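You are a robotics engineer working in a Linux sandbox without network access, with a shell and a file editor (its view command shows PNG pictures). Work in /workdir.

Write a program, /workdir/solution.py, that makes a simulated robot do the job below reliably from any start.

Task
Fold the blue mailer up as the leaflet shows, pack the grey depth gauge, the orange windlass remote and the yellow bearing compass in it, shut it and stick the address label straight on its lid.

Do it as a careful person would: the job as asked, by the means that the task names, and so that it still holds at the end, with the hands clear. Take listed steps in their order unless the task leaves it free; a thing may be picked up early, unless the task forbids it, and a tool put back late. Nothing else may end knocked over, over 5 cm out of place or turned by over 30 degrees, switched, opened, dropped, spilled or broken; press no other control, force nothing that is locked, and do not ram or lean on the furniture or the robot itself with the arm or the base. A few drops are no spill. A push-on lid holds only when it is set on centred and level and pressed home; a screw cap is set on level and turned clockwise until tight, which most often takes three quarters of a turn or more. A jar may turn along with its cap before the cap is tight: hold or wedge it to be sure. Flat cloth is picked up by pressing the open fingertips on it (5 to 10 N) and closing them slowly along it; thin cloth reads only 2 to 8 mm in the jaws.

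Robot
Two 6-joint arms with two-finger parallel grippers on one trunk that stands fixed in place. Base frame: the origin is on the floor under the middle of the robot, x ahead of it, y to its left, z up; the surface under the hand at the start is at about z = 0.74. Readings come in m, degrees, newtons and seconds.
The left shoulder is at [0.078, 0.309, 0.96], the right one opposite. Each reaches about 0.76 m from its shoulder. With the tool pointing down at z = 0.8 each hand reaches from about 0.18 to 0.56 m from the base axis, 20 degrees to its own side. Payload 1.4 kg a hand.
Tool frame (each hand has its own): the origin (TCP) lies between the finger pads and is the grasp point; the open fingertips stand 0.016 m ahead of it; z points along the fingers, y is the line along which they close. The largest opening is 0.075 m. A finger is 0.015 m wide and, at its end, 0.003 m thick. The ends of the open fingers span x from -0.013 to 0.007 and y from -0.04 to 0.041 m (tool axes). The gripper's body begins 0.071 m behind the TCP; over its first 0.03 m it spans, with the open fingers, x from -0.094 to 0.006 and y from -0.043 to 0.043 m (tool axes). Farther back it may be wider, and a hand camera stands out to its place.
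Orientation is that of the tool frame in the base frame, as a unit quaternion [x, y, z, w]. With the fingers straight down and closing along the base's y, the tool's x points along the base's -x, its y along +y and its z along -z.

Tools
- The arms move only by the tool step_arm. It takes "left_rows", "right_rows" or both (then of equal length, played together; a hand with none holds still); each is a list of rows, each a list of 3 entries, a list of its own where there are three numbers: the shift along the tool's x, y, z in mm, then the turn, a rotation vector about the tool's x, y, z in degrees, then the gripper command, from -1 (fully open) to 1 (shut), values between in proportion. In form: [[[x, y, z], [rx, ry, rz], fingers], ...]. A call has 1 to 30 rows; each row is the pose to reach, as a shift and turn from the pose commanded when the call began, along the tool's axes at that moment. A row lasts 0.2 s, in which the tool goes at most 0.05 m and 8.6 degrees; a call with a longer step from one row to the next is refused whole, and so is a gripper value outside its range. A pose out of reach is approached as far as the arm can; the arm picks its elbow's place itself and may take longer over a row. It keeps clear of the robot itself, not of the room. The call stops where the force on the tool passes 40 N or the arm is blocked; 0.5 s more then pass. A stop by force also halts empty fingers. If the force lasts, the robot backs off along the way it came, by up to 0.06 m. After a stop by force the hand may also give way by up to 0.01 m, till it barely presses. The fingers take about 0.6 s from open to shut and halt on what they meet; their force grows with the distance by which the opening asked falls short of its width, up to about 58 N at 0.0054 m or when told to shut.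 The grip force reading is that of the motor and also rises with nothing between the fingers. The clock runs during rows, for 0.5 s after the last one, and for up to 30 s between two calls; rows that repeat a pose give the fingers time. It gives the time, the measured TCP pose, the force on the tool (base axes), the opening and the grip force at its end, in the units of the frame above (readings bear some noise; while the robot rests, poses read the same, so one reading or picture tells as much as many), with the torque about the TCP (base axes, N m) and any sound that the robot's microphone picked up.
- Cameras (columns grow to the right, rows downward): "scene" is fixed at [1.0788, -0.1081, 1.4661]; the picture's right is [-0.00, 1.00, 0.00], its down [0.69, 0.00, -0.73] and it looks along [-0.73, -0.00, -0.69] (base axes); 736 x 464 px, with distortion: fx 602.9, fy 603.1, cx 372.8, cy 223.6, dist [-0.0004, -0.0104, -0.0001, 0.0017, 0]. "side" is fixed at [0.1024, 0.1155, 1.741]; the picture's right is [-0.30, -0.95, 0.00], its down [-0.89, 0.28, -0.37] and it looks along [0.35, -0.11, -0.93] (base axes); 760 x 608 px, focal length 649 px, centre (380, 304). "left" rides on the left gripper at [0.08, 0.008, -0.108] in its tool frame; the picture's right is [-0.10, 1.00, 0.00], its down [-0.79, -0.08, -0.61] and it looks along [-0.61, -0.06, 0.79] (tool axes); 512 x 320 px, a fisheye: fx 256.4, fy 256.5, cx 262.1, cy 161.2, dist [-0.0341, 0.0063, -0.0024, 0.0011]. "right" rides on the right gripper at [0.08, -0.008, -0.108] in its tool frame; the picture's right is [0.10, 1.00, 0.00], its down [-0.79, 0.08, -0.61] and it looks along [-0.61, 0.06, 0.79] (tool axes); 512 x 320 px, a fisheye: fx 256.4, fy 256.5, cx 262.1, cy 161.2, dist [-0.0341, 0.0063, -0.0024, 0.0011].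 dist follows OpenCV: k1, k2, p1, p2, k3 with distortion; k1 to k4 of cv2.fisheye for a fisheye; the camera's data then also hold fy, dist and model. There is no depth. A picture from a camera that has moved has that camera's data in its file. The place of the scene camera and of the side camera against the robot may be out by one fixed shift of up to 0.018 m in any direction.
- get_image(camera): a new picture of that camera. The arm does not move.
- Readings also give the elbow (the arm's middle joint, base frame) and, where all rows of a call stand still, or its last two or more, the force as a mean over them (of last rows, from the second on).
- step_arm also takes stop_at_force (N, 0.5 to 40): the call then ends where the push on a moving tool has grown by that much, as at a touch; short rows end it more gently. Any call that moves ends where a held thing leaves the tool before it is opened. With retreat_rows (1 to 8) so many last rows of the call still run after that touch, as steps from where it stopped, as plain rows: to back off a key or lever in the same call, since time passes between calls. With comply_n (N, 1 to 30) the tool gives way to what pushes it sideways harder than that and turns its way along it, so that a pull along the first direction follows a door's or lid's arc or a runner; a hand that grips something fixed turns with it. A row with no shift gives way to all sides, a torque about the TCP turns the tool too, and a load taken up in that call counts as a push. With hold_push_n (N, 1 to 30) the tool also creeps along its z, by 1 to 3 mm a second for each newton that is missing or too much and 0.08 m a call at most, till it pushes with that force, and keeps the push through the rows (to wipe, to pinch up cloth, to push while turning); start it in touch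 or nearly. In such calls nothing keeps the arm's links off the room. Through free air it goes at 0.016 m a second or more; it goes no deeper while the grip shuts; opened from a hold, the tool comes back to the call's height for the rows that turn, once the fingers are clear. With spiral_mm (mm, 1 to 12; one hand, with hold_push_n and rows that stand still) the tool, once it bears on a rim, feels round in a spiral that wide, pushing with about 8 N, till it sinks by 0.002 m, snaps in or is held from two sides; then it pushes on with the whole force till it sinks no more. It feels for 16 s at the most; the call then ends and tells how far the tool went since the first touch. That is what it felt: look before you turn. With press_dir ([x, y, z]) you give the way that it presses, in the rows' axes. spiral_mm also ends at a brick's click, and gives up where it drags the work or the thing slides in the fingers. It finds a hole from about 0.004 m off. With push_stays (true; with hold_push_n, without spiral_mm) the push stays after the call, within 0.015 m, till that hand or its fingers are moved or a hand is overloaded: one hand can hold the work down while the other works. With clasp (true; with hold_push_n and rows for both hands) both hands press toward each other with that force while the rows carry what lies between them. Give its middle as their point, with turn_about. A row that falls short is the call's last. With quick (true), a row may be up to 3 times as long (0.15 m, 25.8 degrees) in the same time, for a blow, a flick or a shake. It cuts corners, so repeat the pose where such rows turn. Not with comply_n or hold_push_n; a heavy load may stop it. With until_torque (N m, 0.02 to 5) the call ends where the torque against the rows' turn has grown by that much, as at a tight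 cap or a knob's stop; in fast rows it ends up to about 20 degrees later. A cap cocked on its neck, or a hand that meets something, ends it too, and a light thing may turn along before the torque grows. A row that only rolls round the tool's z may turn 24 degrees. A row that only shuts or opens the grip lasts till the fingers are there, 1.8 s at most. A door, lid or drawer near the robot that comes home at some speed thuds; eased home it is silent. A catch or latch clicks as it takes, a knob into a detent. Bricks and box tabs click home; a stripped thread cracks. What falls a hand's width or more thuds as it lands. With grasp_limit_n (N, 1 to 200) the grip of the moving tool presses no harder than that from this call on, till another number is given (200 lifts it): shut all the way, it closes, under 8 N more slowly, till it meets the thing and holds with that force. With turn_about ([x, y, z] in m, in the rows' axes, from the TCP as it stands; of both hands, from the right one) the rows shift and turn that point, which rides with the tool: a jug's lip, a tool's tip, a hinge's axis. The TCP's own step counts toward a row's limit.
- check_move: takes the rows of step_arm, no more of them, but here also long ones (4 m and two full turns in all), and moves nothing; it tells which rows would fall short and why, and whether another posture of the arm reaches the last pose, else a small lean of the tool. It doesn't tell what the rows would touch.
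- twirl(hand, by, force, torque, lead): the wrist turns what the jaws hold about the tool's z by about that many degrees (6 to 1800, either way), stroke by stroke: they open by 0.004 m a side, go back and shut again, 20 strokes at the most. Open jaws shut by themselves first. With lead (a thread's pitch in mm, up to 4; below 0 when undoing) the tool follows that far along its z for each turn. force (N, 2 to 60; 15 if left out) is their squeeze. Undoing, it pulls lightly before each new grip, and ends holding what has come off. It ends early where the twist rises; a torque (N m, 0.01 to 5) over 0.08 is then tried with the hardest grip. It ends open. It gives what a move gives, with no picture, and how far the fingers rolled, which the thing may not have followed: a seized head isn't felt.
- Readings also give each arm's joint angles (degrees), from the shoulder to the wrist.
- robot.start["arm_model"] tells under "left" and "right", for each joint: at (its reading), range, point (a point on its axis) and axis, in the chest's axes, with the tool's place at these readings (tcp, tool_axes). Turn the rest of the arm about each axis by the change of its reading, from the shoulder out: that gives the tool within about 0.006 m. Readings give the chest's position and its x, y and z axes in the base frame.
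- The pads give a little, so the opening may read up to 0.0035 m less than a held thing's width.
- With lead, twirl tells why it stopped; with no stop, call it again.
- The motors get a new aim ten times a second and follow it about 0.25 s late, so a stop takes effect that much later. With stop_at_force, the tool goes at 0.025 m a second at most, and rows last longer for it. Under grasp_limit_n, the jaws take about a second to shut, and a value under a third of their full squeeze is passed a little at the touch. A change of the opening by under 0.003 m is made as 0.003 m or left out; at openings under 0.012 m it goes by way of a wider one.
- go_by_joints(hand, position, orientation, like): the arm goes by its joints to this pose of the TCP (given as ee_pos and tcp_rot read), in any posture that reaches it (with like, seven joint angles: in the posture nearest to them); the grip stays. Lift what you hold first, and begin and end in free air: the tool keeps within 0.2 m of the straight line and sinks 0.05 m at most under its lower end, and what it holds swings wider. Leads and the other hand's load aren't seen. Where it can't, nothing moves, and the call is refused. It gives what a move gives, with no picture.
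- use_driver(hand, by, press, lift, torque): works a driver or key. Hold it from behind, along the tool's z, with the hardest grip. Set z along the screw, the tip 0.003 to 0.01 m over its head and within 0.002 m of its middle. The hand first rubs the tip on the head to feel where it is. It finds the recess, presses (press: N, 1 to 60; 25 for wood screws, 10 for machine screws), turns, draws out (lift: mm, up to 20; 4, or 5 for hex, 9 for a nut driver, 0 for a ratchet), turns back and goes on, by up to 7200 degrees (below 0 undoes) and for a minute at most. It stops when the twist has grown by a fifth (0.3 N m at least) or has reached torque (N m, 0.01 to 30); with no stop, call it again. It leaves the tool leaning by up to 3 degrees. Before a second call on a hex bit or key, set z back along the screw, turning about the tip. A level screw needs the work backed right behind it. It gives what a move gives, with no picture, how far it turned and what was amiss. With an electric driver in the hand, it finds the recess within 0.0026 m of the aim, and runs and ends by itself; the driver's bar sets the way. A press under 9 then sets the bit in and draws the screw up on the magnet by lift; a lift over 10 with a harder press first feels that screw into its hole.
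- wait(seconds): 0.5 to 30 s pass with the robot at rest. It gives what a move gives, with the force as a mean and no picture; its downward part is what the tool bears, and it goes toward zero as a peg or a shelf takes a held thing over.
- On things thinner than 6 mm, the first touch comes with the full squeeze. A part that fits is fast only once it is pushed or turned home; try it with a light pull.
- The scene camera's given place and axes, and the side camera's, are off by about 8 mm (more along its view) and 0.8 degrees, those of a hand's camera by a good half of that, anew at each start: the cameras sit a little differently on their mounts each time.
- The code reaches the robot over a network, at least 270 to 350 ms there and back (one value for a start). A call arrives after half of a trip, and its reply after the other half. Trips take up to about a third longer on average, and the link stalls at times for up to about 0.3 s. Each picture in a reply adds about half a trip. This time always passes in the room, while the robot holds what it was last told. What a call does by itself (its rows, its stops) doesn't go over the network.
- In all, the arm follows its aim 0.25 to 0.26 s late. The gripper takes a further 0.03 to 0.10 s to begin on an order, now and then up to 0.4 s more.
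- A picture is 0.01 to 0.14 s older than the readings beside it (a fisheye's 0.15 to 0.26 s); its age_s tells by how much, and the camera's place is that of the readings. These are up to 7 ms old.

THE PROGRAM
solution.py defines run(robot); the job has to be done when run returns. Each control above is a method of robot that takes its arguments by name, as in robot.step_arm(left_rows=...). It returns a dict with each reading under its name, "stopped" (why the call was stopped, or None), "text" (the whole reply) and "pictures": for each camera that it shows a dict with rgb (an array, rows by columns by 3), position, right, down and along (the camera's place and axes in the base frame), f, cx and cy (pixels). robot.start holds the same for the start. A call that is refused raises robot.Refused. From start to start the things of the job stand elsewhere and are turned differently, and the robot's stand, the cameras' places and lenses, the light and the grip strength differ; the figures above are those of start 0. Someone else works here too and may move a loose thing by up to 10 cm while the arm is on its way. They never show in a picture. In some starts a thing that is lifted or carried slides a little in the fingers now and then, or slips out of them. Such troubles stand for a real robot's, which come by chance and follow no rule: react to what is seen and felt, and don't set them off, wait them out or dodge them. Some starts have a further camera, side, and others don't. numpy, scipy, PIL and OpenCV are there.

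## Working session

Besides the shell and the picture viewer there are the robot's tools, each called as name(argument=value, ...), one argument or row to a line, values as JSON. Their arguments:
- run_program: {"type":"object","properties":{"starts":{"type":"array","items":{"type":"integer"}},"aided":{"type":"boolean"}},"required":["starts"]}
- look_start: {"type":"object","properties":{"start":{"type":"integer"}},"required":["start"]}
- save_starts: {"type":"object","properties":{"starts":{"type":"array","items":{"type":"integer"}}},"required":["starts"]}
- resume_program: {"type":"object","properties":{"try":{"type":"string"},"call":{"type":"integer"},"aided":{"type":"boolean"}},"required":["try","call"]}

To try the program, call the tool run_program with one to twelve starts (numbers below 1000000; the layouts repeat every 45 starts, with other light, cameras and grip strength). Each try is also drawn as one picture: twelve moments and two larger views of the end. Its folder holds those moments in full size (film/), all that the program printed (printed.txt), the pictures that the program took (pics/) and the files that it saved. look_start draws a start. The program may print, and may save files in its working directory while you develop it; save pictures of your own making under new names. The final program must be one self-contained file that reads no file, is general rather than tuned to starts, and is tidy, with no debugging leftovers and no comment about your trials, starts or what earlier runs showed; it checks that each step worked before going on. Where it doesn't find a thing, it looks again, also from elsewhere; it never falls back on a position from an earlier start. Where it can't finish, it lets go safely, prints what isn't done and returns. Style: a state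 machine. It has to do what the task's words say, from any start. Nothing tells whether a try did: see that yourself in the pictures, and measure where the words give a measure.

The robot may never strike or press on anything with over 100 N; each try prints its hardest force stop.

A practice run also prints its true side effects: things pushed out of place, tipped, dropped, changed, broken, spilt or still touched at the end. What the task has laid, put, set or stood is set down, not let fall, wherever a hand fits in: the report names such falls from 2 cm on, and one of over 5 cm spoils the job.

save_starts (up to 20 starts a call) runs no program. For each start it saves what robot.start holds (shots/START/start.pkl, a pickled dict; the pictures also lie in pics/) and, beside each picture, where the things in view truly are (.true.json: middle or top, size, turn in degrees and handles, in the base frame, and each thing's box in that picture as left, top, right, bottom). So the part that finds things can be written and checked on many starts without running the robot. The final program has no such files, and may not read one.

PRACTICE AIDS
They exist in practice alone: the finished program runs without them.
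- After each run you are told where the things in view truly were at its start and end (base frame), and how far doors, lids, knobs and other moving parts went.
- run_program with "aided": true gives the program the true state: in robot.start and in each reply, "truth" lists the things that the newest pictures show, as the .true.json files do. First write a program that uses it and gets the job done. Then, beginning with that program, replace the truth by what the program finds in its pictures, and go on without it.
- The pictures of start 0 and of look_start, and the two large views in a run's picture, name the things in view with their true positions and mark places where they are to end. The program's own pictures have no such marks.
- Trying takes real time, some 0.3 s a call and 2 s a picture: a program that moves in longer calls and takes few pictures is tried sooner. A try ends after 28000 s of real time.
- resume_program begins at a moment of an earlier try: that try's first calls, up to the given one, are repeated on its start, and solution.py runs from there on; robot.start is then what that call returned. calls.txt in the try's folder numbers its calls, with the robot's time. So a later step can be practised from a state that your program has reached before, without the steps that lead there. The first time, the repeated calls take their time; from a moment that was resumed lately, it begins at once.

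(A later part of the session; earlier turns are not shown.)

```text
truly, at the start (base frame, m): blue mailer middle [0.325, -0.196, 0.741], turned -80.0 degrees; grey depth gauge middle [0.576, 0.108, 0.758], turned -96.0 degrees; blue mailer inside top [0.329, -0.195, 0.743], turned -80.0 degrees; orange windlass remote middle [0.486, 0.114, 0.758], turned -89.0 degrees; yellow bearing compass middle [0.402, 0.119, 0.758], turned -93.0 degrees; address label middle [0.471, -0.487, 0.815], turned -52.0 degrees; blue mailer front wall middle [0.231, -0.212, 0.741], turned to 0.0 degrees (shut 90.0, open 0.0); blue mailer left front ear middle [0.211, -0.086, 0.741], turned to -0.0 degrees (shut 90.0, open 0.0); blue mailer left outer wall middle [0.302, -0.061, 0.741], turned to 0.0 degrees (shut 90.0, open 0.0); blue mailer back wall middle [0.419, -0.18, 0.741], turned to -0.0 degrees (shut 90.0, open 0.0); blue mailer right front ear middle [0.254, -0.338, 0.741], turned to -0.0 degrees (shut 90.0, open 0.0); blue mailer right outer wall middle [0.348, -0.331, 0.741], turned to 0.0 degrees (shut 90.0, open 0.0); blue mailer left wall top middle [0.295, -0.025, 0.741], turned to 0.0 degrees (shut 90.0, open 0.0); blue mailer left back ear middle [0.396, -0.055, 0.741], turned to 0.0 degrees (shut 90.0, open 0.0); teal crew t-shirt middle [0.572, 0.356, 0.774], its own corners (two of the hem, then the upper outer ends) [[0.538, 0.245, 0.751], [0.629, 0.351, 0.746], [0.615, 0.364, 0.758], [0.498, 0.317, 0.745]], the middle of its top edge [0.601, 0.419, 0.749], 19% lying open; blue mailer right wall top middle [0.354, -0.367, 0.741], turned to 0.0 degrees (shut 90.0, open 0.0)
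truly, at the end (base frame, m): blue mailer middle [0.376, -0.098, 0.741], turned -82.0 degrees; grey depth gauge middle [0.373, -0.045, 0.752], turned -169.0 degrees; blue mailer inside top [0.38, -0.097, 0.743], turned -82.0 degrees; orange windlass remote middle [0.38, -0.106, 0.752], turned -164.0 degrees; yellow bearing compass middle [0.392, -0.154, 0.752], turned -107.0 degrees; address label middle [0.375, -0.12, 0.808], turned -82.0 degrees; blue mailer right wall top middle [0.391, -0.197, 0.809], turned to 80.2 degrees (shut 90.0, open 0.0); blue mailer right front ear middle [0.357, -0.202, 0.774], turned to 89.6 degrees (shut 90.0, open 0.0); blue mailer right outer wall middle [0.391, -0.2, 0.775], turned to 89.7 degrees (shut 90.0, open 0.0); blue mailer right lid wing middle [0.39, -0.189, 0.781], turned to 90.1 degrees (shut 90.0, open 0.0); blue mailer right inner wall middle [0.39, -0.193, 0.777], turned to 99.1 degrees (shut 90.0, open 0.0); blue mailer right back ear middle [0.424, -0.192, 0.773], turned to 89.6 degrees (shut 90.0, open 0.0); label feeder middle [0.501, -0.464, 0.777], turned -52.0 degrees; blue mailer lid middle [0.377, -0.098, 0.806], turned to 91.1 degrees (shut 90.0, open 0.0); blue mailer front wall middle [0.315, -0.107, 0.775], turned to 89.3 degrees (shut 90.0, open 0.0); blue mailer tuck flap middle [0.318, -0.106, 0.774], turned to 88.5 degrees (shut 90.0, open 0.0)
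truly, parts that move: blue mailer front wall turns from 90 (shut) to 0 (open) degrees: 0 at the start, 0 to 147.2 on the way, 89.3 at the end; blue mailer left front ear turns from 90 (shut) to 0 (open) degrees: -0 at the start, -28.5 to 147.2 on the way, 89.5 at the end; blue mailer left outer wall turns from 90 (shut) to 0 (open) degrees: 0 at the start, -0.1 to 90.4 on the way, 89.6 at the end; blue mailer back wall turns from 90 (shut) to 0 (open) degrees: -0 at the start, -0.4 to 91.1 on the way, 91.1 at the end; blue mailer right front ear turns from 90 (shut) to 0 (open) degrees: -0 at the start, -13.6 to 146.6 on the way, 89.6 at the end; blue mailer right outer wall turns from 90 (shut) to 0 (open) degrees: 0 at the start, -0.1 to 90.4 on the way, 89.7 at the end; blue mailer left wall top turns from 90 (shut) to 0 (open) degrees: 0 at the start, -0.8 to 99 on the way, 82.2 at the end; blue mailer left back ear turns from 90 (shut) to 0 (open) degrees: 0 at the start, 0 to 150.3 on the way, 89.6 at the end
The mailer is folded, packed, shut and labelled.

start 118: the program ran to its end; ended at 2139 s after 875 calls; force stops 0; side effects: none; picture: runs/078_start118/film.png
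truly, at the start (base frame, m): blue mailer middle [0.305, -0.174, 0.741], turned -70.0 degrees; grey depth gauge middle [0.575, 0.184, 0.758], turned -92.0 degrees; blue mailer inside top [0.308, -0.173, 0.743], turned -70.0 degrees; orange windlass remote middle [0.485, 0.183, 0.758], turned -85.0 degrees; yellow bearing compass middle [0.4, 0.182, 0.758], turned -89.0 degrees; address label middle [0.479, -0.398, 0.815], turned -106.0 degrees; blue mailer right outer wall middle [0.35, -0.304, 0.741], turned to 0.0 degrees (shut 90.0, open 0.0); blue mailer front wall middle [0.215, -0.206, 0.741], turned to 0.0 degrees (shut 90.0, open 0.0); blue mailer right front ear middle [0.259, -0.326, 0.741], turned to -0.0 degrees (shut 90.0, open 0.0); blue mailer right wall top middle [0.363, -0.338, 0.741], turned to 0.0 degrees (shut 90.0, open 0.0); blue mailer back wall middle [0.394, -0.143, 0.741], turned to -0.0 degrees (shut 90.0, open 0.0); blue mailer right back ear middle [0.435, -0.263, 0.741], turned to 0.0 degrees (shut 90.0, open 0.0); blue mailer right inner wall middle [0.375, -0.372, 0.741], turned to 0.0 degrees (shut 90.0, open 0.0); blue mailer left outer wall middle [0.259, -0.045, 0.741], turned to 0.0 degrees (shut 90.0, open 0.0); blue mailer lid middle [0.482, -0.111, 0.741], turned to -0.0 degrees (shut 90.0, open 0.0); blue mailer right lid wing middle [0.522, -0.222, 0.741], turned to 0.0 degrees (shut 90.0, open 0.0)
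truly, at the end (base frame, m): blue mailer middle [0.382, -0.125, 0.742], turned -93.0 degrees; grey depth gauge middle [0.575, 0.184, 0.758], turned -92.0 degrees; blue mailer inside top [0.386, -0.125, 0.743], turned -93.0 degrees; orange windlass remote middle [0.485, 0.183, 0.758], turned -85.0 degrees; yellow bearing compass middle [0.4, 0.182, 0.758], turned -89.0 degrees; address label middle [0.479, -0.398, 0.815], turned -106.0 degrees; blue mailer front wall middle [0.319, -0.122, 0.775], turned to 87.2 degrees (shut 90.0, open 0.0); blue mailer right front ear middle [0.341, -0.224, 0.775], turned to 87.1 degrees (shut 90.0, open 0.0); blue mailer left front ear middle [0.352, -0.022, 0.775], turned to 87.0 degrees (shut 90.0, open 0.0); blue mailer right back ear middle [0.443, -0.234, 0.783], turned to 78.4 degrees (shut 90.0, open 0.0); blue mailer left back ear middle [0.453, -0.029, 0.784], turned to 91.8 degrees (shut 90.0, open 0.0); blue mailer back wall middle [0.468, -0.129, 0.764], turned to 43.0 degrees (shut 90.0, open 0.0); blue mailer lid middle [0.536, -0.133, 0.828], turned to -0.1 degrees (shut 90.0, open 0.0); blue mailer right outer wall middle [0.375, -0.262, 0.741], turned to -0.0 degrees (shut 90.0, open 0.0); blue mailer left outer wall middle [0.389, 0.012, 0.741], turned to -0.0 degrees (shut 90.0, open 0.0); blue mailer right lid wing middle [0.53, -0.25, 0.828], turned to 0.2 degrees (shut 90.0, open 0.0)
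truly, parts that move: blue mailer right outer wall turns from 90 (shut) to 0 (open) degrees: 0 at the start, 0 to 0.3 on the way, -0 at the end; blue mailer front wall turns from 90 (shut) to 0 (open) degrees: 0 at the start, 0 to 147.9 on the way, 87.2 at the end; blue mailer right front ear turns from 90 (shut) to 0 (open) degrees: -0 at the start, -31.6 to 147 on the way, 87.1 at the end; blue mailer right wall top turns from 90 (shut) to 0 (open) degrees: 0 at the start, -0.5 to 1.7 on the way, 1.7 at the end; blue mailer back wall turns from 90 (shut) to 0 (open) degrees: -0 at the start, -0.3 to 89.9 on the way, 43 at the end; blue mailer right back ear turns from 90 (shut) to 0 (open) degrees: 0 at the start, 0 to 149.8 on the way, 78.4 at the end; blue mailer right inner wall turns from 90 (shut) to 0 (open) degrees: 0 at the start, 0 to 38.6 on the way, 33.8 at the end; blue mailer left outer wall turns from 90 (shut) to 0 (open) degrees: 0 at the start, -0.1 to 0.6 on the way, -0 at the end
Setback at "lift the back": the fingers hold nothing
Stopped at "lock the walls". Not done: fold the mailer up, pack the grey depth gauge, pack the orange windlass remote, pack the yellow bearing compass, shut the lid, stick the label on.

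start 119: the program ran to its end; ended at 2440 s after 1056 calls; force stops 0; side effects: none; picture: runs/078_start119/film.png
truly, at the start (base frame, m): blue mailer middle [0.333, -0.167, 0.741], turned -61.0 degrees; grey depth gauge middle [0.568, 0.165, 0.758], turned -97.0 degrees; blue mailer inside top [0.336, -0.165, 0.743], turned -61.0 degrees; orange windlass remote middle [0.478, 0.172, 0.758], turned -90.0 degrees; yellow bearing compass middle [0.394, 0.178, 0.758], turned -94.0 degrees; address label middle [0.499, -0.469, 0.815], turned -101.0 degrees; blue mailer front wall middle [0.25, -0.213, 0.741], turned to 0.0 degrees (shut 90.0, open 0.0); blue mailer right outer wall middle [0.4, -0.286, 0.741], turned to 0.0 degrees (shut 90.0, open 0.0); blue mailer right front ear middle [0.313, -0.324, 0.741], turned to -0.0 degrees (shut 90.0, open 0.0); blue mailer back wall middle [0.416, -0.12, 0.741], turned to -0.0 degrees (shut 90.0, open 0.0); blue mailer right wall top middle [0.418, -0.318, 0.741], turned to 0.0 degrees (shut 90.0, open 0.0); blue mailer right back ear middle [0.477, -0.232, 0.741], turned to 0.0 degrees (shut 90.0, open 0.0); blue mailer right inner wall middle [0.436, -0.35, 0.741], turned to 0.0 degrees (shut 90.0, open 0.0); blue mailer left outer wall middle [0.265, -0.048, 0.741], turned to 0.0 degrees (shut 90.0, open 0.0); blue mailer left front ear middle [0.188, -0.102, 0.741], turned to -0.0 degrees (shut 90.0, open 0.0); blue mailer left back ear middle [0.352, -0.01, 0.741], turned to 0.0 degrees (shut 90.0, open 0.0)
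truly, at the end (base frame, m): blue mailer middle [0.363, -0.085, 0.741], turned -85.0 degrees; grey depth gauge middle [0.369, -0.027, 0.752], turned 0.0 degrees; blue mailer inside top [0.367, -0.084, 0.743], turned -85.0 degrees; orange windlass remote middle [0.359, -0.083, 0.752], turned 5.0 degrees; yellow bearing compass middle [0.376, -0.133, 0.752], turned -147.0 degrees; address label middle [0.362, -0.105, 0.808], turned -85.0 degrees; blue mailer right wall top middle [0.372, -0.184, 0.809], turned to 80.4 degrees (shut 90.0, open 0.0); blue mailer right front ear middle [0.338, -0.187, 0.774], turned to 89.6 degrees (shut 90.0, open 0.0); blue mailer right outer wall middle [0.372, -0.188, 0.775], turned to 89.7 degrees (shut 90.0, open 0.0); blue mailer right lid wing middle [0.372, -0.176, 0.781], turned to 90.6 degrees (shut 90.0, open 0.0); blue mailer right inner wall middle [0.372, -0.181, 0.777], turned to 98.9 degrees (shut 90.0, open 0.0); blue mailer right back ear middle [0.405, -0.181, 0.773], turned to 89.6 degrees (shut 90.0, open 0.0); blue mailer lid middle [0.364, -0.085, 0.806], turned to 91.1 degrees (shut 90.0, open 0.0); label feeder middle [0.537, -0.476, 0.777], turned -101.0 degrees; teal crew t-shirt middle [0.572, 0.406, 0.774], its own corners (two of the hem, then the upper outer ends) [[0.538, 0.295, 0.751], [0.629, 0.401, 0.746], [0.615, 0.414, 0.758], [0.498, 0.367, 0.745]], the middle of its top edge [0.601, 0.469, 0.749], 19% lying open; blue mailer front wall middle [0.302, -0.09, 0.775], turned to 89.2 degrees (shut 90.0, open 0.0)
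truly, parts that move: blue mailer front wall turns from 90 (shut) to 0 (open) degrees: 0 at the start, 0 to 150.4 on the way, 89.2 at the end; blue mailer right outer wall turns from 90 (shut) to 0 (open) degrees: 0 at the start, 0 to 90.4 on the way, 89.7 at the end; blue mailer right front ear turns from 90 (shut) to 0 (open) degrees: -0 at the start, -42 to 146.6 on the way, 89.6 at the end; blue mailer back wall turns from 90 (shut) to 0 (open) degrees: -0 at the start, -0 to 91.1 on the way, 91.1 at the end; blue mailer right wall top turns from 90 (shut) to 0 (open) degrees: 0 at the start, -0.4 to 99.5 on the way, 80.4 at the end; blue mailer right back ear turns from 90 (shut) to 0 (open) degrees: 0 at the start, 0 to 145.9 on the way, 89.6 at the end; blue mailer right inner wall turns from 90 (shut) to 0 (open) degrees: 0 at the start, 0 to 108.5 on the way, 98.9 at the end; blue mailer left outer wall turns from 90 (shut) to 0 (open) degrees: 0 at the start, 0 to 90.4 on the way, 89.6 at the end
The mailer is folded, packed, shut and labelled.

start 120: the program ran to its end; ended at 2186 s after 968 calls; force stops 0; side effects: none; picture: runs/078_start120/film.png
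truly, at the start (base frame, m): blue mailer middle [0.405, -0.191, 0.741], turned -84.0 degrees; grey depth gauge middle [0.624, 0.174, 0.758], turned -95.0 degrees; blue mailer inside top [0.409, -0.191, 0.743], turned -84.0 degrees; orange windlass remote middle [0.534, 0.178, 0.758], turned -88.0 degrees; yellow bearing compass middle [0.449, 0.181, 0.758], turned -92.0 degrees; address label middle [0.516, -0.5, 0.815], turned -57.0 degrees; blue mailer front wall middle [0.311, -0.201, 0.741], turned to 0.0 degrees (shut 90.0, open 0.0); blue mailer left front ear middle [0.299, -0.074, 0.741], turned to -0.0 degrees (shut 90.0, open 0.0); blue mailer left outer wall middle [0.392, -0.055, 0.741], turned to 0.0 degrees (shut 90.0, open 0.0); blue mailer left wall top middle [0.388, -0.018, 0.741], turned to 0.0 degrees (shut 90.0, open 0.0); blue mailer right front ear middle [0.325, -0.327, 0.741], turned to -0.0 degrees (shut 90.0, open 0.0); blue mailer left inner wall middle [0.384, 0.018, 0.741], turned to 0.0 degrees (shut 90.0, open 0.0); blue mailer back wall middle [0.5, -0.182, 0.741], turned to -0.0 degrees (shut 90.0, open 0.0); blue mailer right outer wall middle [0.419, -0.328, 0.741], turned to 0.0 degrees (shut 90.0, open 0.0); blue mailer left back ear middle [0.486, -0.055, 0.741], turned to 0.0 degrees (shut 90.0, open 0.0); blue mailer right wall top middle [0.422, -0.364, 0.741], turned to 0.0 degrees (shut 90.0, open 0.0)
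truly, at the end (base frame, m): blue mailer middle [0.348, -0.037, 0.741], turned -101.0 degrees; address label middle [0.345, -0.059, 0.808], turned -102.0 degrees; blue mailer right wall top middle [0.329, -0.135, 0.809], turned to 81.2 degrees (shut 90.0, open 0.0); blue mailer right outer wall middle [0.328, -0.138, 0.775], turned to 89.7 degrees (shut 90.0, open 0.0); blue mailer right inner wall middle [0.33, -0.131, 0.777], turned to 98.1 degrees (shut 90.0, open 0.0); label feeder middle [0.548, -0.479, 0.777], turned -57.0 degrees; blue mailer left wall top middle [0.367, 0.062, 0.809], turned to 81.8 degrees (shut 90.0, open 0.0); blue mailer left outer wall middle [0.368, 0.065, 0.775], turned to 89.6 degrees (shut 90.0, open 0.0); blue mailer left inner wall middle [0.367, 0.058, 0.776], turned to 97.5 degrees (shut 90.0, open 0.0); blue mailer left lid wing middle [0.366, 0.054, 0.781], turned to 89.6 degrees (shut 90.0, open 0.0); instrument board middle [0.539, 0.178, 0.744], turned -92.0 degrees; blue mailer lid middle [0.348, -0.037, 0.806], turned to 91.1 degrees (shut 90.0, open 0.0); teal crew t-shirt middle [0.622, 0.406, 0.774], its own corners (two of the hem, then the upper outer ends) [[0.588, 0.295, 0.751], [0.679, 0.401, 0.746], [0.665, 0.414, 0.758], [0.548, 0.367, 0.745]], the middle of its top edge [0.651, 0.469, 0.749], 19% lying open; blue mailer back wall middle [0.408, -0.048, 0.775], turned to 91.1 degrees (shut 90.0, open 0.0); white washing basket middle [0.63, 0.398, 0.77], turned 0.0 degrees; blue mailer tuck flap middle [0.29, -0.025, 0.774], turned to 88.6 degrees (shut 90.0, open 0.0)
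truly, parts that move: blue mailer front wall turns from 90 (shut) to 0 (open) degrees: 0 at the start, 0 to 144.9 on the way, 89.2 at the end; blue mailer left front ear turns from 90 (shut) to 0 (open) degrees: -0 at the start, -23.7 to 146.8 on the way, 89.6 at the end; blue mailer left outer wall turns from 90 (shut) to 0 (open) degrees: 0 at the start, 0 to 90.4 on the way, 89.6 at the end; blue mailer left wall top turns from 90 (shut) to 0 (open) degrees: 0 at the start, -0.7 to 99.4 on the way, 81.8 at the end; blue mailer right front ear turns from 90 (shut) to 0 (open) degrees: -0 at the start, -23.7 to 146 on the way, 89.6 at the end; blue mailer left inner wall turns from 90 (shut) to 0 (open) degrees: 0 at the start, 0 to 110.6 on the way, 97.5 at the end; blue mailer back wall turns from 90 (shut) to 0 (open) degrees: -0 at the start, -0 to 91.1 on the way, 91.1 at the end; blue mailer right outer wall turns from 90 (shut) to 0 (open) degrees: 0 at the start, -0.1 to 90.4 on the way, 89.7 at the end
The mailer is folded, packed, shut and labelled.

start 121: the program ran to its end; ended at 2448 s after 1010 calls; force stops 0; side effects: none; picture: runs/078_start121/film.png
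truly, at the start (base frame, m): blue mailer middle [0.284, -0.139, 0.741], turned -103.0 degrees; grey depth gauge middle [0.461, 0.121, 0.758], turned 93.0 degrees; blue mailer inside top [0.288, -0.14, 0.743], turned -103.0 degrees; orange windlass remote middle [0.551, 0.13, 0.758], turned 100.0 degrees; yellow bearing compass middle [0.635, 0.139, 0.758], turned 96.0 degrees; address label middle [0.4, -0.526, 0.815], turned -65.0 degrees; blue mailer right back ear middle [0.346, -0.284, 0.741], turned to 0.0 degrees (shut 90.0, open 0.0); blue mailer right outer wall middle [0.253, -0.272, 0.741], turned to 0.0 degrees (shut 90.0, open 0.0); blue mailer back wall middle [0.377, -0.16, 0.741], turned to -0.0 degrees (shut 90.0, open 0.0); blue mailer right wall top middle [0.245, -0.308, 0.741], turned to 0.0 degrees (shut 90.0, open 0.0); blue mailer right lid wing middle [0.442, -0.295, 0.741], turned to 0.0 degrees (shut 90.0, open 0.0); blue mailer right inner wall middle [0.237, -0.344, 0.741], turned to 0.0 degrees (shut 90.0, open 0.0); blue mailer lid middle [0.467, -0.181, 0.741], turned to -0.0 degrees (shut 90.0, open 0.0); blue mailer right front ear middle [0.164, -0.242, 0.741], turned to -0.0 degrees (shut 90.0, open 0.0); blue mailer front wall middle [0.191, -0.118, 0.741], turned to 0.0 degrees (shut 90.0, open 0.0); blue mailer left back ear middle [0.404, -0.036, 0.741], turned to 0.0 degrees (shut 90.0, open 0.0)
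truly, at the end (base frame, m): blue mailer middle [0.308, -0.024, 0.741], turned -125.0 degrees; grey depth gauge middle [0.349, 0.017, 0.752], turned 139.0 degrees; blue mailer inside top [0.312, -0.026, 0.743], turned -125.0 degrees; orange windlass remote middle [0.309, -0.021, 0.752], turned 142.0 degrees; yellow bearing compass middle [0.286, -0.066, 0.752], turned -29.0 degrees; address label middle [0.298, -0.041, 0.808], turned 54.0 degrees; label feeder middle [0.434, -0.51, 0.777], turned -65.0 degrees; teal crew t-shirt middle [0.522, 0.356, 0.774], its own corners (two of the hem, then the upper outer ends) [[0.488, 0.245, 0.751], [0.579, 0.351, 0.746], [0.565, 0.364, 0.758], [0.448, 0.317, 0.745]], the middle of its top edge [0.551, 0.419, 0.749], 19% lying open; blue mailer right wall top middle [0.25, -0.105, 0.809], turned to 80.5 degrees (shut 90.0, open 0.0); blue mailer right back ear middle [0.278, -0.125, 0.773], turned to 89.6 degrees (shut 90.0, open 0.0); white washing basket middle [0.53, 0.348, 0.77], turned 0.0 degrees; blue mailer right outer wall middle [0.249, -0.108, 0.775], turned to 89.7 degrees (shut 90.0, open 0.0); blue mailer right lid wing middle [0.257, -0.099, 0.781], turned to 91.8 degrees (shut 90.0, open 0.0); blue mailer right inner wall middle [0.253, -0.102, 0.777], turned to 98.8 degrees (shut 90.0, open 0.0); blue mailer right front ear middle [0.223, -0.086, 0.774], turned to 89.6 degrees (shut 90.0, open 0.0); blue mailer left front ear middle [0.338, 0.078, 0.774], turned to 89.5 degrees (shut 90.0, open 0.0)
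truly, parts that move: blue mailer right back ear turns from 90 (shut) to 0 (open) degrees: 0 at the start, 0 to 148.7 on the way, 89.6 at the end; blue mailer right outer wall turns from 90 (shut) to 0 (open) degrees: 0 at the start, -0.1 to 90.4 on the way, 89.7 at the end; blue mailer back wall turns from 90 (shut) to 0 (open) degrees: -0 at the start, -0.1 to 91.1 on the way, 90.7 at the end; blue mailer right wall top turns from 90 (shut) to 0 (open) degrees: 0 at the start, -0.2 to 99.6 on the way, 80.5 at the end; blue mailer right lid wing turns from 90 (shut) to 0 (open) degrees: 0 at the start, 0 to 154.1 on the way, 91.8 at the end; blue mailer right inner wall turns from 90 (shut) to 0 (open) degrees: 0 at the start, 0 to 110.8 on the way, 98.8 at the end; blue mailer lid turns from 90 (shut) to 0 (open) degrees: -0 at the start, -1.2 to 91.5 on the way, 91.5 at the end; blue mailer right front ear turns from 90 (shut) to 0 (open) degrees: -0 at the start, -28.7 to 146.9 on the way, 89.6 at the end
Setback at "lay the item": stopped in row 15 (left hand): the held thing left the tool; the commanded pose is now the measured one
The yellow bearing compass has slipped out of the fingers.
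The mailer is folded, packed, shut and labelled.

start 122: the program ran to its end; ended at 2291 s after 972 calls; force stops 0; side effects: none; picture: runs/078_start122/film.png
truly, at the start (base frame, m): blue mailer middle [0.368, -0.047, 0.741], turned -82.0 degrees; grey depth gauge middle [0.629, 0.28, 0.758], turned -95.0 degrees; blue mailer inside top [0.372, -0.047, 0.743], turned -82.0 degrees; orange windlass remote middle [0.54, 0.284, 0.758], turned -88.0 degrees; yellow bearing compass middle [0.455, 0.288, 0.758], turned -92.0 degrees; address label middle [0.516, -0.354, 0.815], turned -93.0 degrees; blue mailer front wall middle [0.274, -0.06, 0.741], turned to 0.0 degrees (shut 90.0, open 0.0); blue mailer right front ear middle [0.292, -0.186, 0.741], turned to -0.0 degrees (shut 90.0, open 0.0); blue mailer right outer wall middle [0.386, -0.183, 0.741], turned to 0.0 degrees (shut 90.0, open 0.0); blue mailer left front ear middle [0.258, 0.067, 0.741], turned to -0.0 degrees (shut 90.0, open 0.0); blue mailer right wall top middle [0.391, -0.22, 0.741], turned to 0.0 degrees (shut 90.0, open 0.0); blue mailer left outer wall middle [0.35, 0.088, 0.741], turned to 0.0 degrees (shut 90.0, open 0.0); blue mailer right inner wall middle [0.396, -0.256, 0.741], turned to 0.0 degrees (shut 90.0, open 0.0); blue mailer back wall middle [0.462, -0.035, 0.741], turned to -0.0 degrees (shut 90.0, open 0.0); blue mailer right back ear middle [0.478, -0.161, 0.741], turned to 0.0 degrees (shut 90.0, open 0.0); blue mailer left wall top middle [0.345, 0.125, 0.741], turned to 0.0 degrees (shut 90.0, open 0.0)
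truly, at the end (base frame, m): blue mailer middle [0.408, -0.09, 0.741], turned -87.0 degrees; grey depth gauge middle [0.412, -0.035, 0.752], turned -174.0 degrees; blue mailer inside top [0.412, -0.09, 0.743], turned -87.0 degrees; orange windlass remote middle [0.412, -0.09, 0.752], turned -173.0 degrees; yellow bearing compass middle [0.417, -0.147, 0.752], turned -110.0 degrees; address label middle [0.411, -0.114, 0.808], turned -86.0 degrees; blue mailer right wall top middle [0.414, -0.19, 0.809], turned to 80.6 degrees (shut 90.0, open 0.0); blue mailer right front ear middle [0.379, -0.192, 0.774], turned to 89.6 degrees (shut 90.0, open 0.0); blue mailer right outer wall middle [0.414, -0.193, 0.775], turned to 89.7 degrees (shut 90.0, open 0.0); blue mailer right inner wall middle [0.413, -0.186, 0.777], turned to 98.7 degrees (shut 90.0, open 0.0); blue mailer right lid wing middle [0.414, -0.181, 0.781], turned to 91.6 degrees (shut 90.0, open 0.0); blue mailer right back ear middle [0.447, -0.188, 0.773], turned to 89.6 degrees (shut 90.0, open 0.0); label feeder middle [0.554, -0.356, 0.777], turned -93.0 degrees; blue mailer lid middle [0.408, -0.09, 0.806], turned to 91.1 degrees (shut 90.0, open 0.0); instrument board middle [0.545, 0.284, 0.744], turned -92.0 degrees; blue mailer front wall middle [0.346, -0.093, 0.775], turned to 89.2 degrees (shut 90.0, open 0.0)
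truly, parts that move: blue mailer front wall turns from 90 (shut) to 0 (open) degrees: 0 at the start, 0 to 144.9 on the way, 89.2 at the end; blue mailer right front ear turns from 90 (shut) to 0 (open) degrees: -0 at the start, -23.4 to 147 on the way, 89.6 at the end; blue mailer right outer wall turns from 90 (shut) to 0 (open) degrees: 0 at the start, -0.1 to 90.4 on the way, 89.7 at the end; blue mailer left front ear turns from 90 (shut) to 0 (open) degrees: -0 at the start, -23.4 to 146.5 on the way, 89.5 at the end; blue mailer right wall top turns from 90 (shut) to 0 (open) degrees: 0 at the start, 0 to 99.5 on the way, 80.6 at the end; blue mailer left outer wall turns from 90 (shut) to 0 (open) degrees: 0 at the start, -0.1 to 90.5 on the way, 89.6 at the end; blue mailer right inner wall turns from 90 (shut) to 0 (open) degrees: 0 at the start, 0 to 108.4 on the way, 98.7 at the end; blue mailer back wall turns from 90 (shut) to 0 (open) degrees: -0 at the start, -0 to 91.1 on the way, 91.1 at the end
The mailer is folded, packed, shut and labelled.

start 123: the program ran to its end; ended at 2713 s after 1159 calls; force stops 1, the hardest at 40 N; side effects: none; picture: runs/078_start123/film.png
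truly, at the start (base frame, m): blue mailer middle [0.392, -0.214, 0.741], turned -71.0 degrees; grey depth gauge middle [0.671, 0.128, 0.758], turned -92.0 degrees; blue mailer inside top [0.396, -0.212, 0.743], turned -71.0 degrees; orange windlass remote middle [0.581, 0.126, 0.758], turned -85.0 degrees; yellow bearing compass middle [0.496, 0.124, 0.758], turned -89.0 degrees; address label middle [0.59, -0.473, 0.815], turned -87.0 degrees; blue mailer front wall middle [0.303, -0.245, 0.741], turned to 0.0 degrees (shut 90.0, open 0.0); blue mailer left front ear middle [0.262, -0.124, 0.741], turned to -0.0 degrees (shut 90.0, open 0.0); blue mailer right front ear middle [0.346, -0.365, 0.741], turned to -0.0 degrees (shut 90.0, open 0.0); blue mailer left outer wall middle [0.347, -0.084, 0.741], turned to 0.0 degrees (shut 90.0, open 0.0); blue mailer right outer wall middle [0.438, -0.343, 0.741], turned to 0.0 degrees (shut 90.0, open 0.0); blue mailer back wall middle [0.482, -0.182, 0.741], turned to -0.0 degrees (shut 90.0, open 0.0); blue mailer left wall top middle [0.335, -0.05, 0.741], turned to 0.0 degrees (shut 90.0, open 0.0); blue mailer right wall top middle [0.45, -0.378, 0.741], turned to 0.0 degrees (shut 90.0, open 0.0); blue mailer left back ear middle [0.439, -0.062, 0.741], turned to 0.0 degrees (shut 90.0, open 0.0); blue mailer left inner wall middle [0.323, -0.015, 0.741], turned to 0.0 degrees (shut 90.0, open 0.0)
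truly, at the end (base frame, m): blue mailer middle [0.35, -0.1, 0.741], turned -89.0 degrees; grey depth gauge middle [0.356, -0.046, 0.752], turned -6.0 degrees; blue mailer inside top [0.354, -0.1, 0.743], turned -89.0 degrees; orange windlass remote middle [0.359, -0.105, 0.752], turned 0.0 degrees; yellow bearing compass middle [0.354, -0.158, 0.752], turned -90.0 degrees; address label middle [0.347, -0.121, 0.808], turned -90.0 degrees; blue mailer right wall top middle [0.352, -0.2, 0.809], turned to 80.0 degrees (shut 90.0, open 0.0); blue mailer right front ear middle [0.318, -0.2, 0.774], turned to 89.6 degrees (shut 90.0, open 0.0); blue mailer right outer wall middle [0.352, -0.203, 0.775], turned to 89.7 degrees (shut 90.0, open 0.0); blue mailer right inner wall middle [0.352, -0.196, 0.777], turned to 99.3 degrees (shut 90.0, open 0.0); blue mailer right lid wing middle [0.353, -0.191, 0.781], turned to 91.8 degrees (shut 90.0, open 0.0); blue mailer right back ear middle [0.385, -0.199, 0.773], turned to 89.6 degrees (shut 90.0, open 0.0); blue mailer lid middle [0.351, -0.1, 0.806], turned to 91.3 degrees (shut 90.0, open 0.0); blue mailer front wall middle [0.288, -0.101, 0.775], turned to 89.4 degrees (shut 90.0, open 0.0); blue mailer tuck flap middle [0.291, -0.101, 0.774], turned to 88.4 degrees (shut 90.0, open 0.0); blue mailer back wall middle [0.411, -0.098, 0.775], turned to 91.0 degrees (shut 90.0, open 0.0)
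truly, parts that move: blue mailer front wall turns from 90 (shut) to 0 (open) degrees: 0 at the start, 0 to 146.9 on the way, 89.4 at the end; blue mailer left front ear turns from 90 (shut) to 0 (open) degrees: -0 at the start, -27.9 to 146.5 on the way, 89.6 at the end; blue mailer right front ear turns from 90 (shut) to 0 (open) degrees: -0 at the start, -15.9 to 146.5 on the way, 89.6 at the end; blue mailer left outer wall turns from 90 (shut) to 0 (open) degrees: 0 at the start, 0 to 90.4 on the way, 89.6 at the end; blue mailer right outer wall turns from 90 (shut) to 0 (open) degrees: 0 at the start, 0 to 90.4 on the way, 89.7 at the end; blue mailer back wall turns from 90 (shut) to 0 (open) degrees: -0 at the start, -0 to 91.1 on the way, 91 at the end; blue mailer left wall top turns from 90 (shut) to 0 (open) degrees: 0 at the start, -2.6 to 99.2 on the way, 81.9 at the end; blue mailer right wall top turns from 90 (shut) to 0 (open) degrees: 0 at the start, -0.6 to 99.4 on the way, 80 at the end
Setback at "fold the front": stopped in row 3 (right hand): the force on the tool passed its limit at 40 N (the readings are from after the stop); the commanded pose is now the measured one
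The mailer is folded, packed, shut and labelled.
```

```bash
cd /workdir/runs; ls 078_start118 078_start118/film | head -40; wc -l 078_start118/calls.txt; cat /workdir/dev/mo.py; cat /workdir/dev/t100.py
```

```text
078_start118:
calls.txt
film
film.png
pics
printed.txt
solution.py

078_start118/film:
00_0s.png
01_529s.png
02_953s.png
03_1329s.png
04_1580s.png
05_1706s.png
06_1811s.png
07_1918s.png
08_1980s.png
09_2040s.png
10_2094s.png
11_2139s.png
875 078_start118/calls.txt
# mo.py run a b [cols] : montage of pictures numbered a..b
from PIL import Image, ImageDraw
import glob,sys
d='/workdir/runs/'+sys.argv[1]; num=lambda f:int(f.split('/')[-1].split('_')[0])
F=[f for f in sorted(glob.glob(d+'/pics/*.png'),key=num) if int(sys.argv[2])<=num(f)<=int(sys.argv[3])]
if len(sys.argv)>5: F=[f for f in F if any(c in f.split('/')[-1] for c in sys.argv[5].split(','))]
n=int(sys.argv[4]) if len(sys.argv)>4 else 4; W,H=480,302
im=Image.new('RGB',(n*W,-(-len(F)//n)*H))
for k,f in enumerate(F):
    a=Image.open(f).convert('RGB').resize((W,H)); ImageDraw.Draw(a).text((4,4),f.split('/')[-1],fill=(255,255,0)); im.paste(a,((k%n)*W,(k//n)*H))
im.save('/tmp/a.png'); print(len(F))
from lib import *
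def borrow(run,n): return thaw(pickle.load(open(folder(run)+'/cp.pkl','rb'))[n][1],Idle())
def foreign(j,path,opening=0.02):
    cam=path.split('_')[-1][:-4]; pic=loadpic(path)
    if cam in SIDE:
        a=j.arms[cam]; a.reading=a.nominal.solve(View(pic).pose@inverse(j.eyes.last[cam].nominal))[0]; a.goal=a.reading.copy(); a.opening=opening
    j.eyes.robot=Replay({cam:pic}); return j.eyes.view(cam)
if __name__=='__main__':
    j=borrow('077_start101',424); D='/workdir/runs/076_start101/pics/'
    V=[foreign(j,D+'470_left.png',.042),foreign(j,D+'478_right.png',.022),foreign(j,D+'479_scene.png')]
    V=V[1:]
    m=seek(V,j.mailer,.12,40,{},j.random); f=Fit(m,V,level_doubt(m.place,.006,2),{'back':5,'lid':3,'right back ear':3}); print(f.quality,spot_of(f.mailer.place),brief(f.mailer.folds))
    ims=[overlay(v,f.mailer) for v in f.views]
    j.mailer=f.mailer.folded({'back':88})
    j.arms['right'].reading=borrow('077_start101',452).arms['right'].reading
    V=[foreign(j,D+'490_left.png',.042),foreign(j,D+'491_scene.png')]
    for b in (80,84,88):
        g=Fit(j.mailer.folded({'back':b}),V,level_doubt(m.place,.003,1),dict.fromkeys(NAMES[1:],.7)|{'back':3,'lid':3}); print(b,g.quality,g.score,g.shows('back'),spot_of(g.mailer.place),g.mailer.folds['back'],g.mailer.folds['lid'])
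    g=Job.look(j,V,doubts={'back':3,'lid':3});print(g.quality,g.score,g.shows('back'),spot_of(g.mailer.place),g.mailer.folds['back'],g.mailer.folds['lid'])
    ims+=[overlay(v,g.mailer) for v in g.views]
    tile(ims,2)
```

View /workdir/runs/078_start118/film.png

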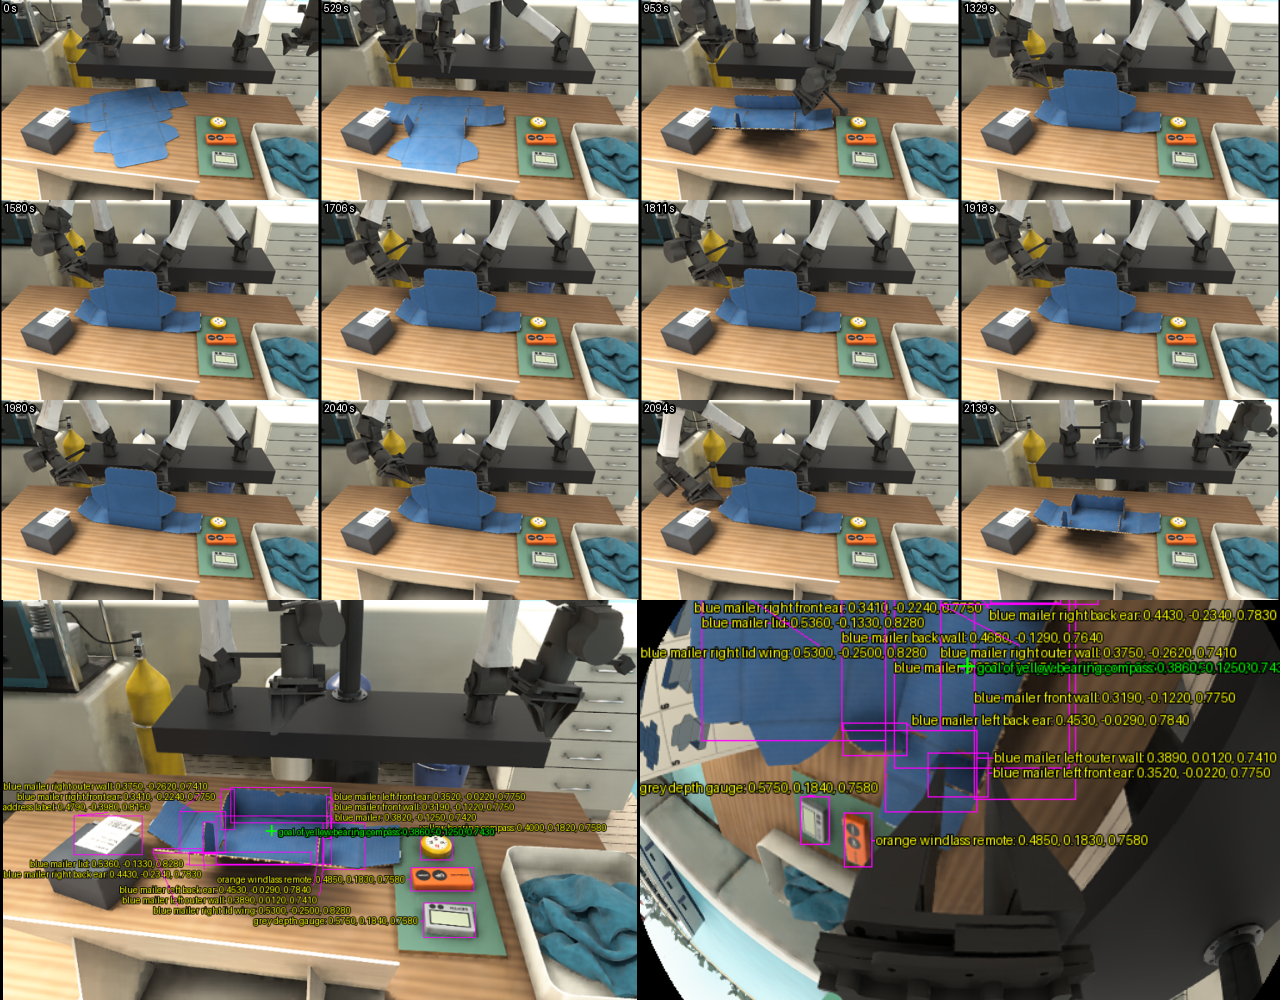

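```bash
cd /workdir/runs/078_start118; awk 'NR>=545 && NR<=640' calls.txt | cut -c1-150; ls pics | sort -n | tail -150 | tr '\n' ' '
```

```text
545 1246.2 s get_image
546 1246.7 s get_image
547 1248.1 s step_arm
548 1249.2 s step_arm
549 1251.9 s step_arm
550 1258.7 s step_arm
551 1260.3 s step_arm
552 1265.1 s wait
553 1268.4 s step_arm
554 1268.7 s get_image
555 1269.1 s get_image
556 1278.3 s step_arm
557 1278.7 s get_image
558 1285.1 s step_arm
559 1285.4 s get_image
560 1293.0 s step_arm
561 1293.3 s get_image
562 1302.3 s step_arm
563 1305.0 s step_arm
564 1306.1 s step_arm
565 1307.1 s step_arm
566 1308.2 s step_arm
567 1308.5 s get_image
568 1309.0 s get_image
569 1310.5 s step_arm
570 1313.2 s step_arm
571 1320.0 s step_arm
572 1324.8 s wait
573 1328.0 s step_arm
574 1328.3 s get_image
575 1328.8 s get_image
576 1335.9 s step_arm
577 1336.2 s get_image
578 1344.7 s step_arm
579 1349.5 s step_arm
580 1349.9 s get_image
581 1350.3 s get_image
582 1351.8 s step_arm
583 1352.8 s step_arm
584 1353.9 s step_arm
585 1356.7 s step_arm
586 1363.0 s step_arm
587 1367.8 s wait
588 1371.0 s step_arm
589 1371.3 s get_image
590 1371.9 s get_image
591 1379.1 s step_arm
592 1379.4 s get_image
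593 1387.2 s step_arm
594 1387.5 s get_image
595 1398.2 s step_arm
596 1398.5 s get_image
597 1409.2 s step_arm
598 1414.1 s step_arm
599 1414.4 s get_image
600 1414.9 s get_image
601 1416.5 s step_arm
602 1417.5 s step_arm
603 1420.3 s step_arm
604 1427.0 s step_arm
605 1431.8 s wait
606 1435.0 s step_arm
607 1435.4 s get_image
608 1435.8 s get_image
609 1444.5 s step_arm
610 1444.8 s get_image
611 1455.4 s step_arm
612 1455.7 s get_image
613 1467.4 s step_arm
614 1467.7 s get_image
615 1478.7 s step_arm
616 1482.3 s step_arm
617 1483.5 s step_arm
618 1484.5 s step_arm
619 1485.6 s step_arm
620 1485.9 s get_image
621 1486.4 s get_image
622 1487.8 s step_arm
623 1490.4 s step_arm
624 1497.3 s step_arm
625 1502.1 s wait
626 1505.3 s step_arm
627 1505.7 s get_image
628 1506.1 s get_image
629 1513.7 s step_arm
630 1514.7 s step_arm
631 1515.8 s step_arm
632 1516.2 s get_image
633 1516.7 s get_image
634 1518.1 s step_arm
635 1520.7 s step_arm
636 1527.6 s step_arm
637 1532.4 s wait
638 1535.6 s step_arm
639 1536.0 s get_image
640 1536.5 s get_image
678_right.json 678_right.png 679_scene.json 679_scene.png 686_right.json 686_right.png 687_scene.json 687_scene.png 692_right.json 692_right.png 693_scene.json 693_scene.png 700_right.json 700_right.png 701_scene.json 701_scene.png 706_right.json 706_right.png 707_scene.json 707_scene.png 714_right.json 714_right.png 715_scene.json 715_scene.png 717_right.json 717_right.png 718_scene.json 718_scene.png 725_right.json 725_right.png 726_scene.json 726_scene.png 729_right.json 729_right.png 730_scene.json 730_scene.png 737_right.json 737_right.png 738_scene.json 738_scene.png 740_right.json 740_right.png 743_right.json 743_right.png 744_scene.json 744_scene.png 750_right.json 750_right.png 751_scene.json 751_scene.png 754_right.json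 754_right.png 755_scene.json 755_scene.png 761_right.json 761_right.png 762_scene.json 762_scene.png 767_right.json 767_right.png 768_scene.json 768_scene.png 778_right.json 778_right.png 779_scene.json 779_scene.png 782_right.json 782_right.png 783_scene.json 783_scene.png 793_right.json 793_right.png 794_scene.json 794_scene.png 796_right.json 796_right.png 799_right.json 799_right.png 800_scene.json 800_scene.png 807_right.json 807_right.png 808_scene.json 808_scene.png 810_right.json 810_right.png 811_scene.json 811_scene.png 819_right.json 819_right.png 820_scene.json 820_scene.png 823_right.json 823_right.png 824_scene.json 824_scene.png 830_right.json 830_right.png 831_scene.json 831_scene.png 835_right.json 835_right.png 836_scene.json 836_scene.png 844_right.json 844_right.png 845_scene.json 845_scene.png 849_right.json 849_right.png 850_scene.json 850_scene.png 856_right.json 856_right.png 857_scene.json 857_scene.png 860_right.json 860_right.png 861_scene.json 861_scene.png 867_right.json 867_right.png 868_scene.json 868_scene.png 871_right.json 871_right.png 872_scene.json 872_scene.png 881_right.json 881_right.png 882_scene.json 882_scene.png 884_right.json 884_right.png 888_right.json 888_right.png 889_scene.json 889_scene.png 897_right.json 897_right.png 898_scene.json 898_scene.png 904_right.json 904_right.png 905_scene.json 905_scene.png 906_right.json 906_right.png 907_scene.json 907_scene.png 
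```

```bash
cd /workdir/dev; python3 mo.py 078_start118 560 680 4 right; ls ../runs/078_start118/pics | sort -n | awk -F_ '$1>=540 && $1<=680' | grep png | tr '\n' ' '
```

```text
25
550_right.png 551_scene.png 554_right.png 555_scene.png 563_left.png 564_scene.png 572_right.png 573_scene.png 577_right.png 578_scene.png 586_right.png 587_scene.png 589_right.png 591_right.png 593_right.png 599_right.png 600_scene.png 606_right.png 607_scene.png 609_right.png 612_right.png 613_scene.png 621_right.png 622_scene.png 624_right.png 626_right.png 628_right.png 631_right.png 632_scene.png 639_right.png 640_scene.png 642_right.png 644_right.png 646_right.png 652_right.png 653_scene.png 659_right.png 660_scene.png 664_right.png 665_scene.png 671_right.png 672_scene.png 674_right.png 678_right.png 679_scene.png 
```

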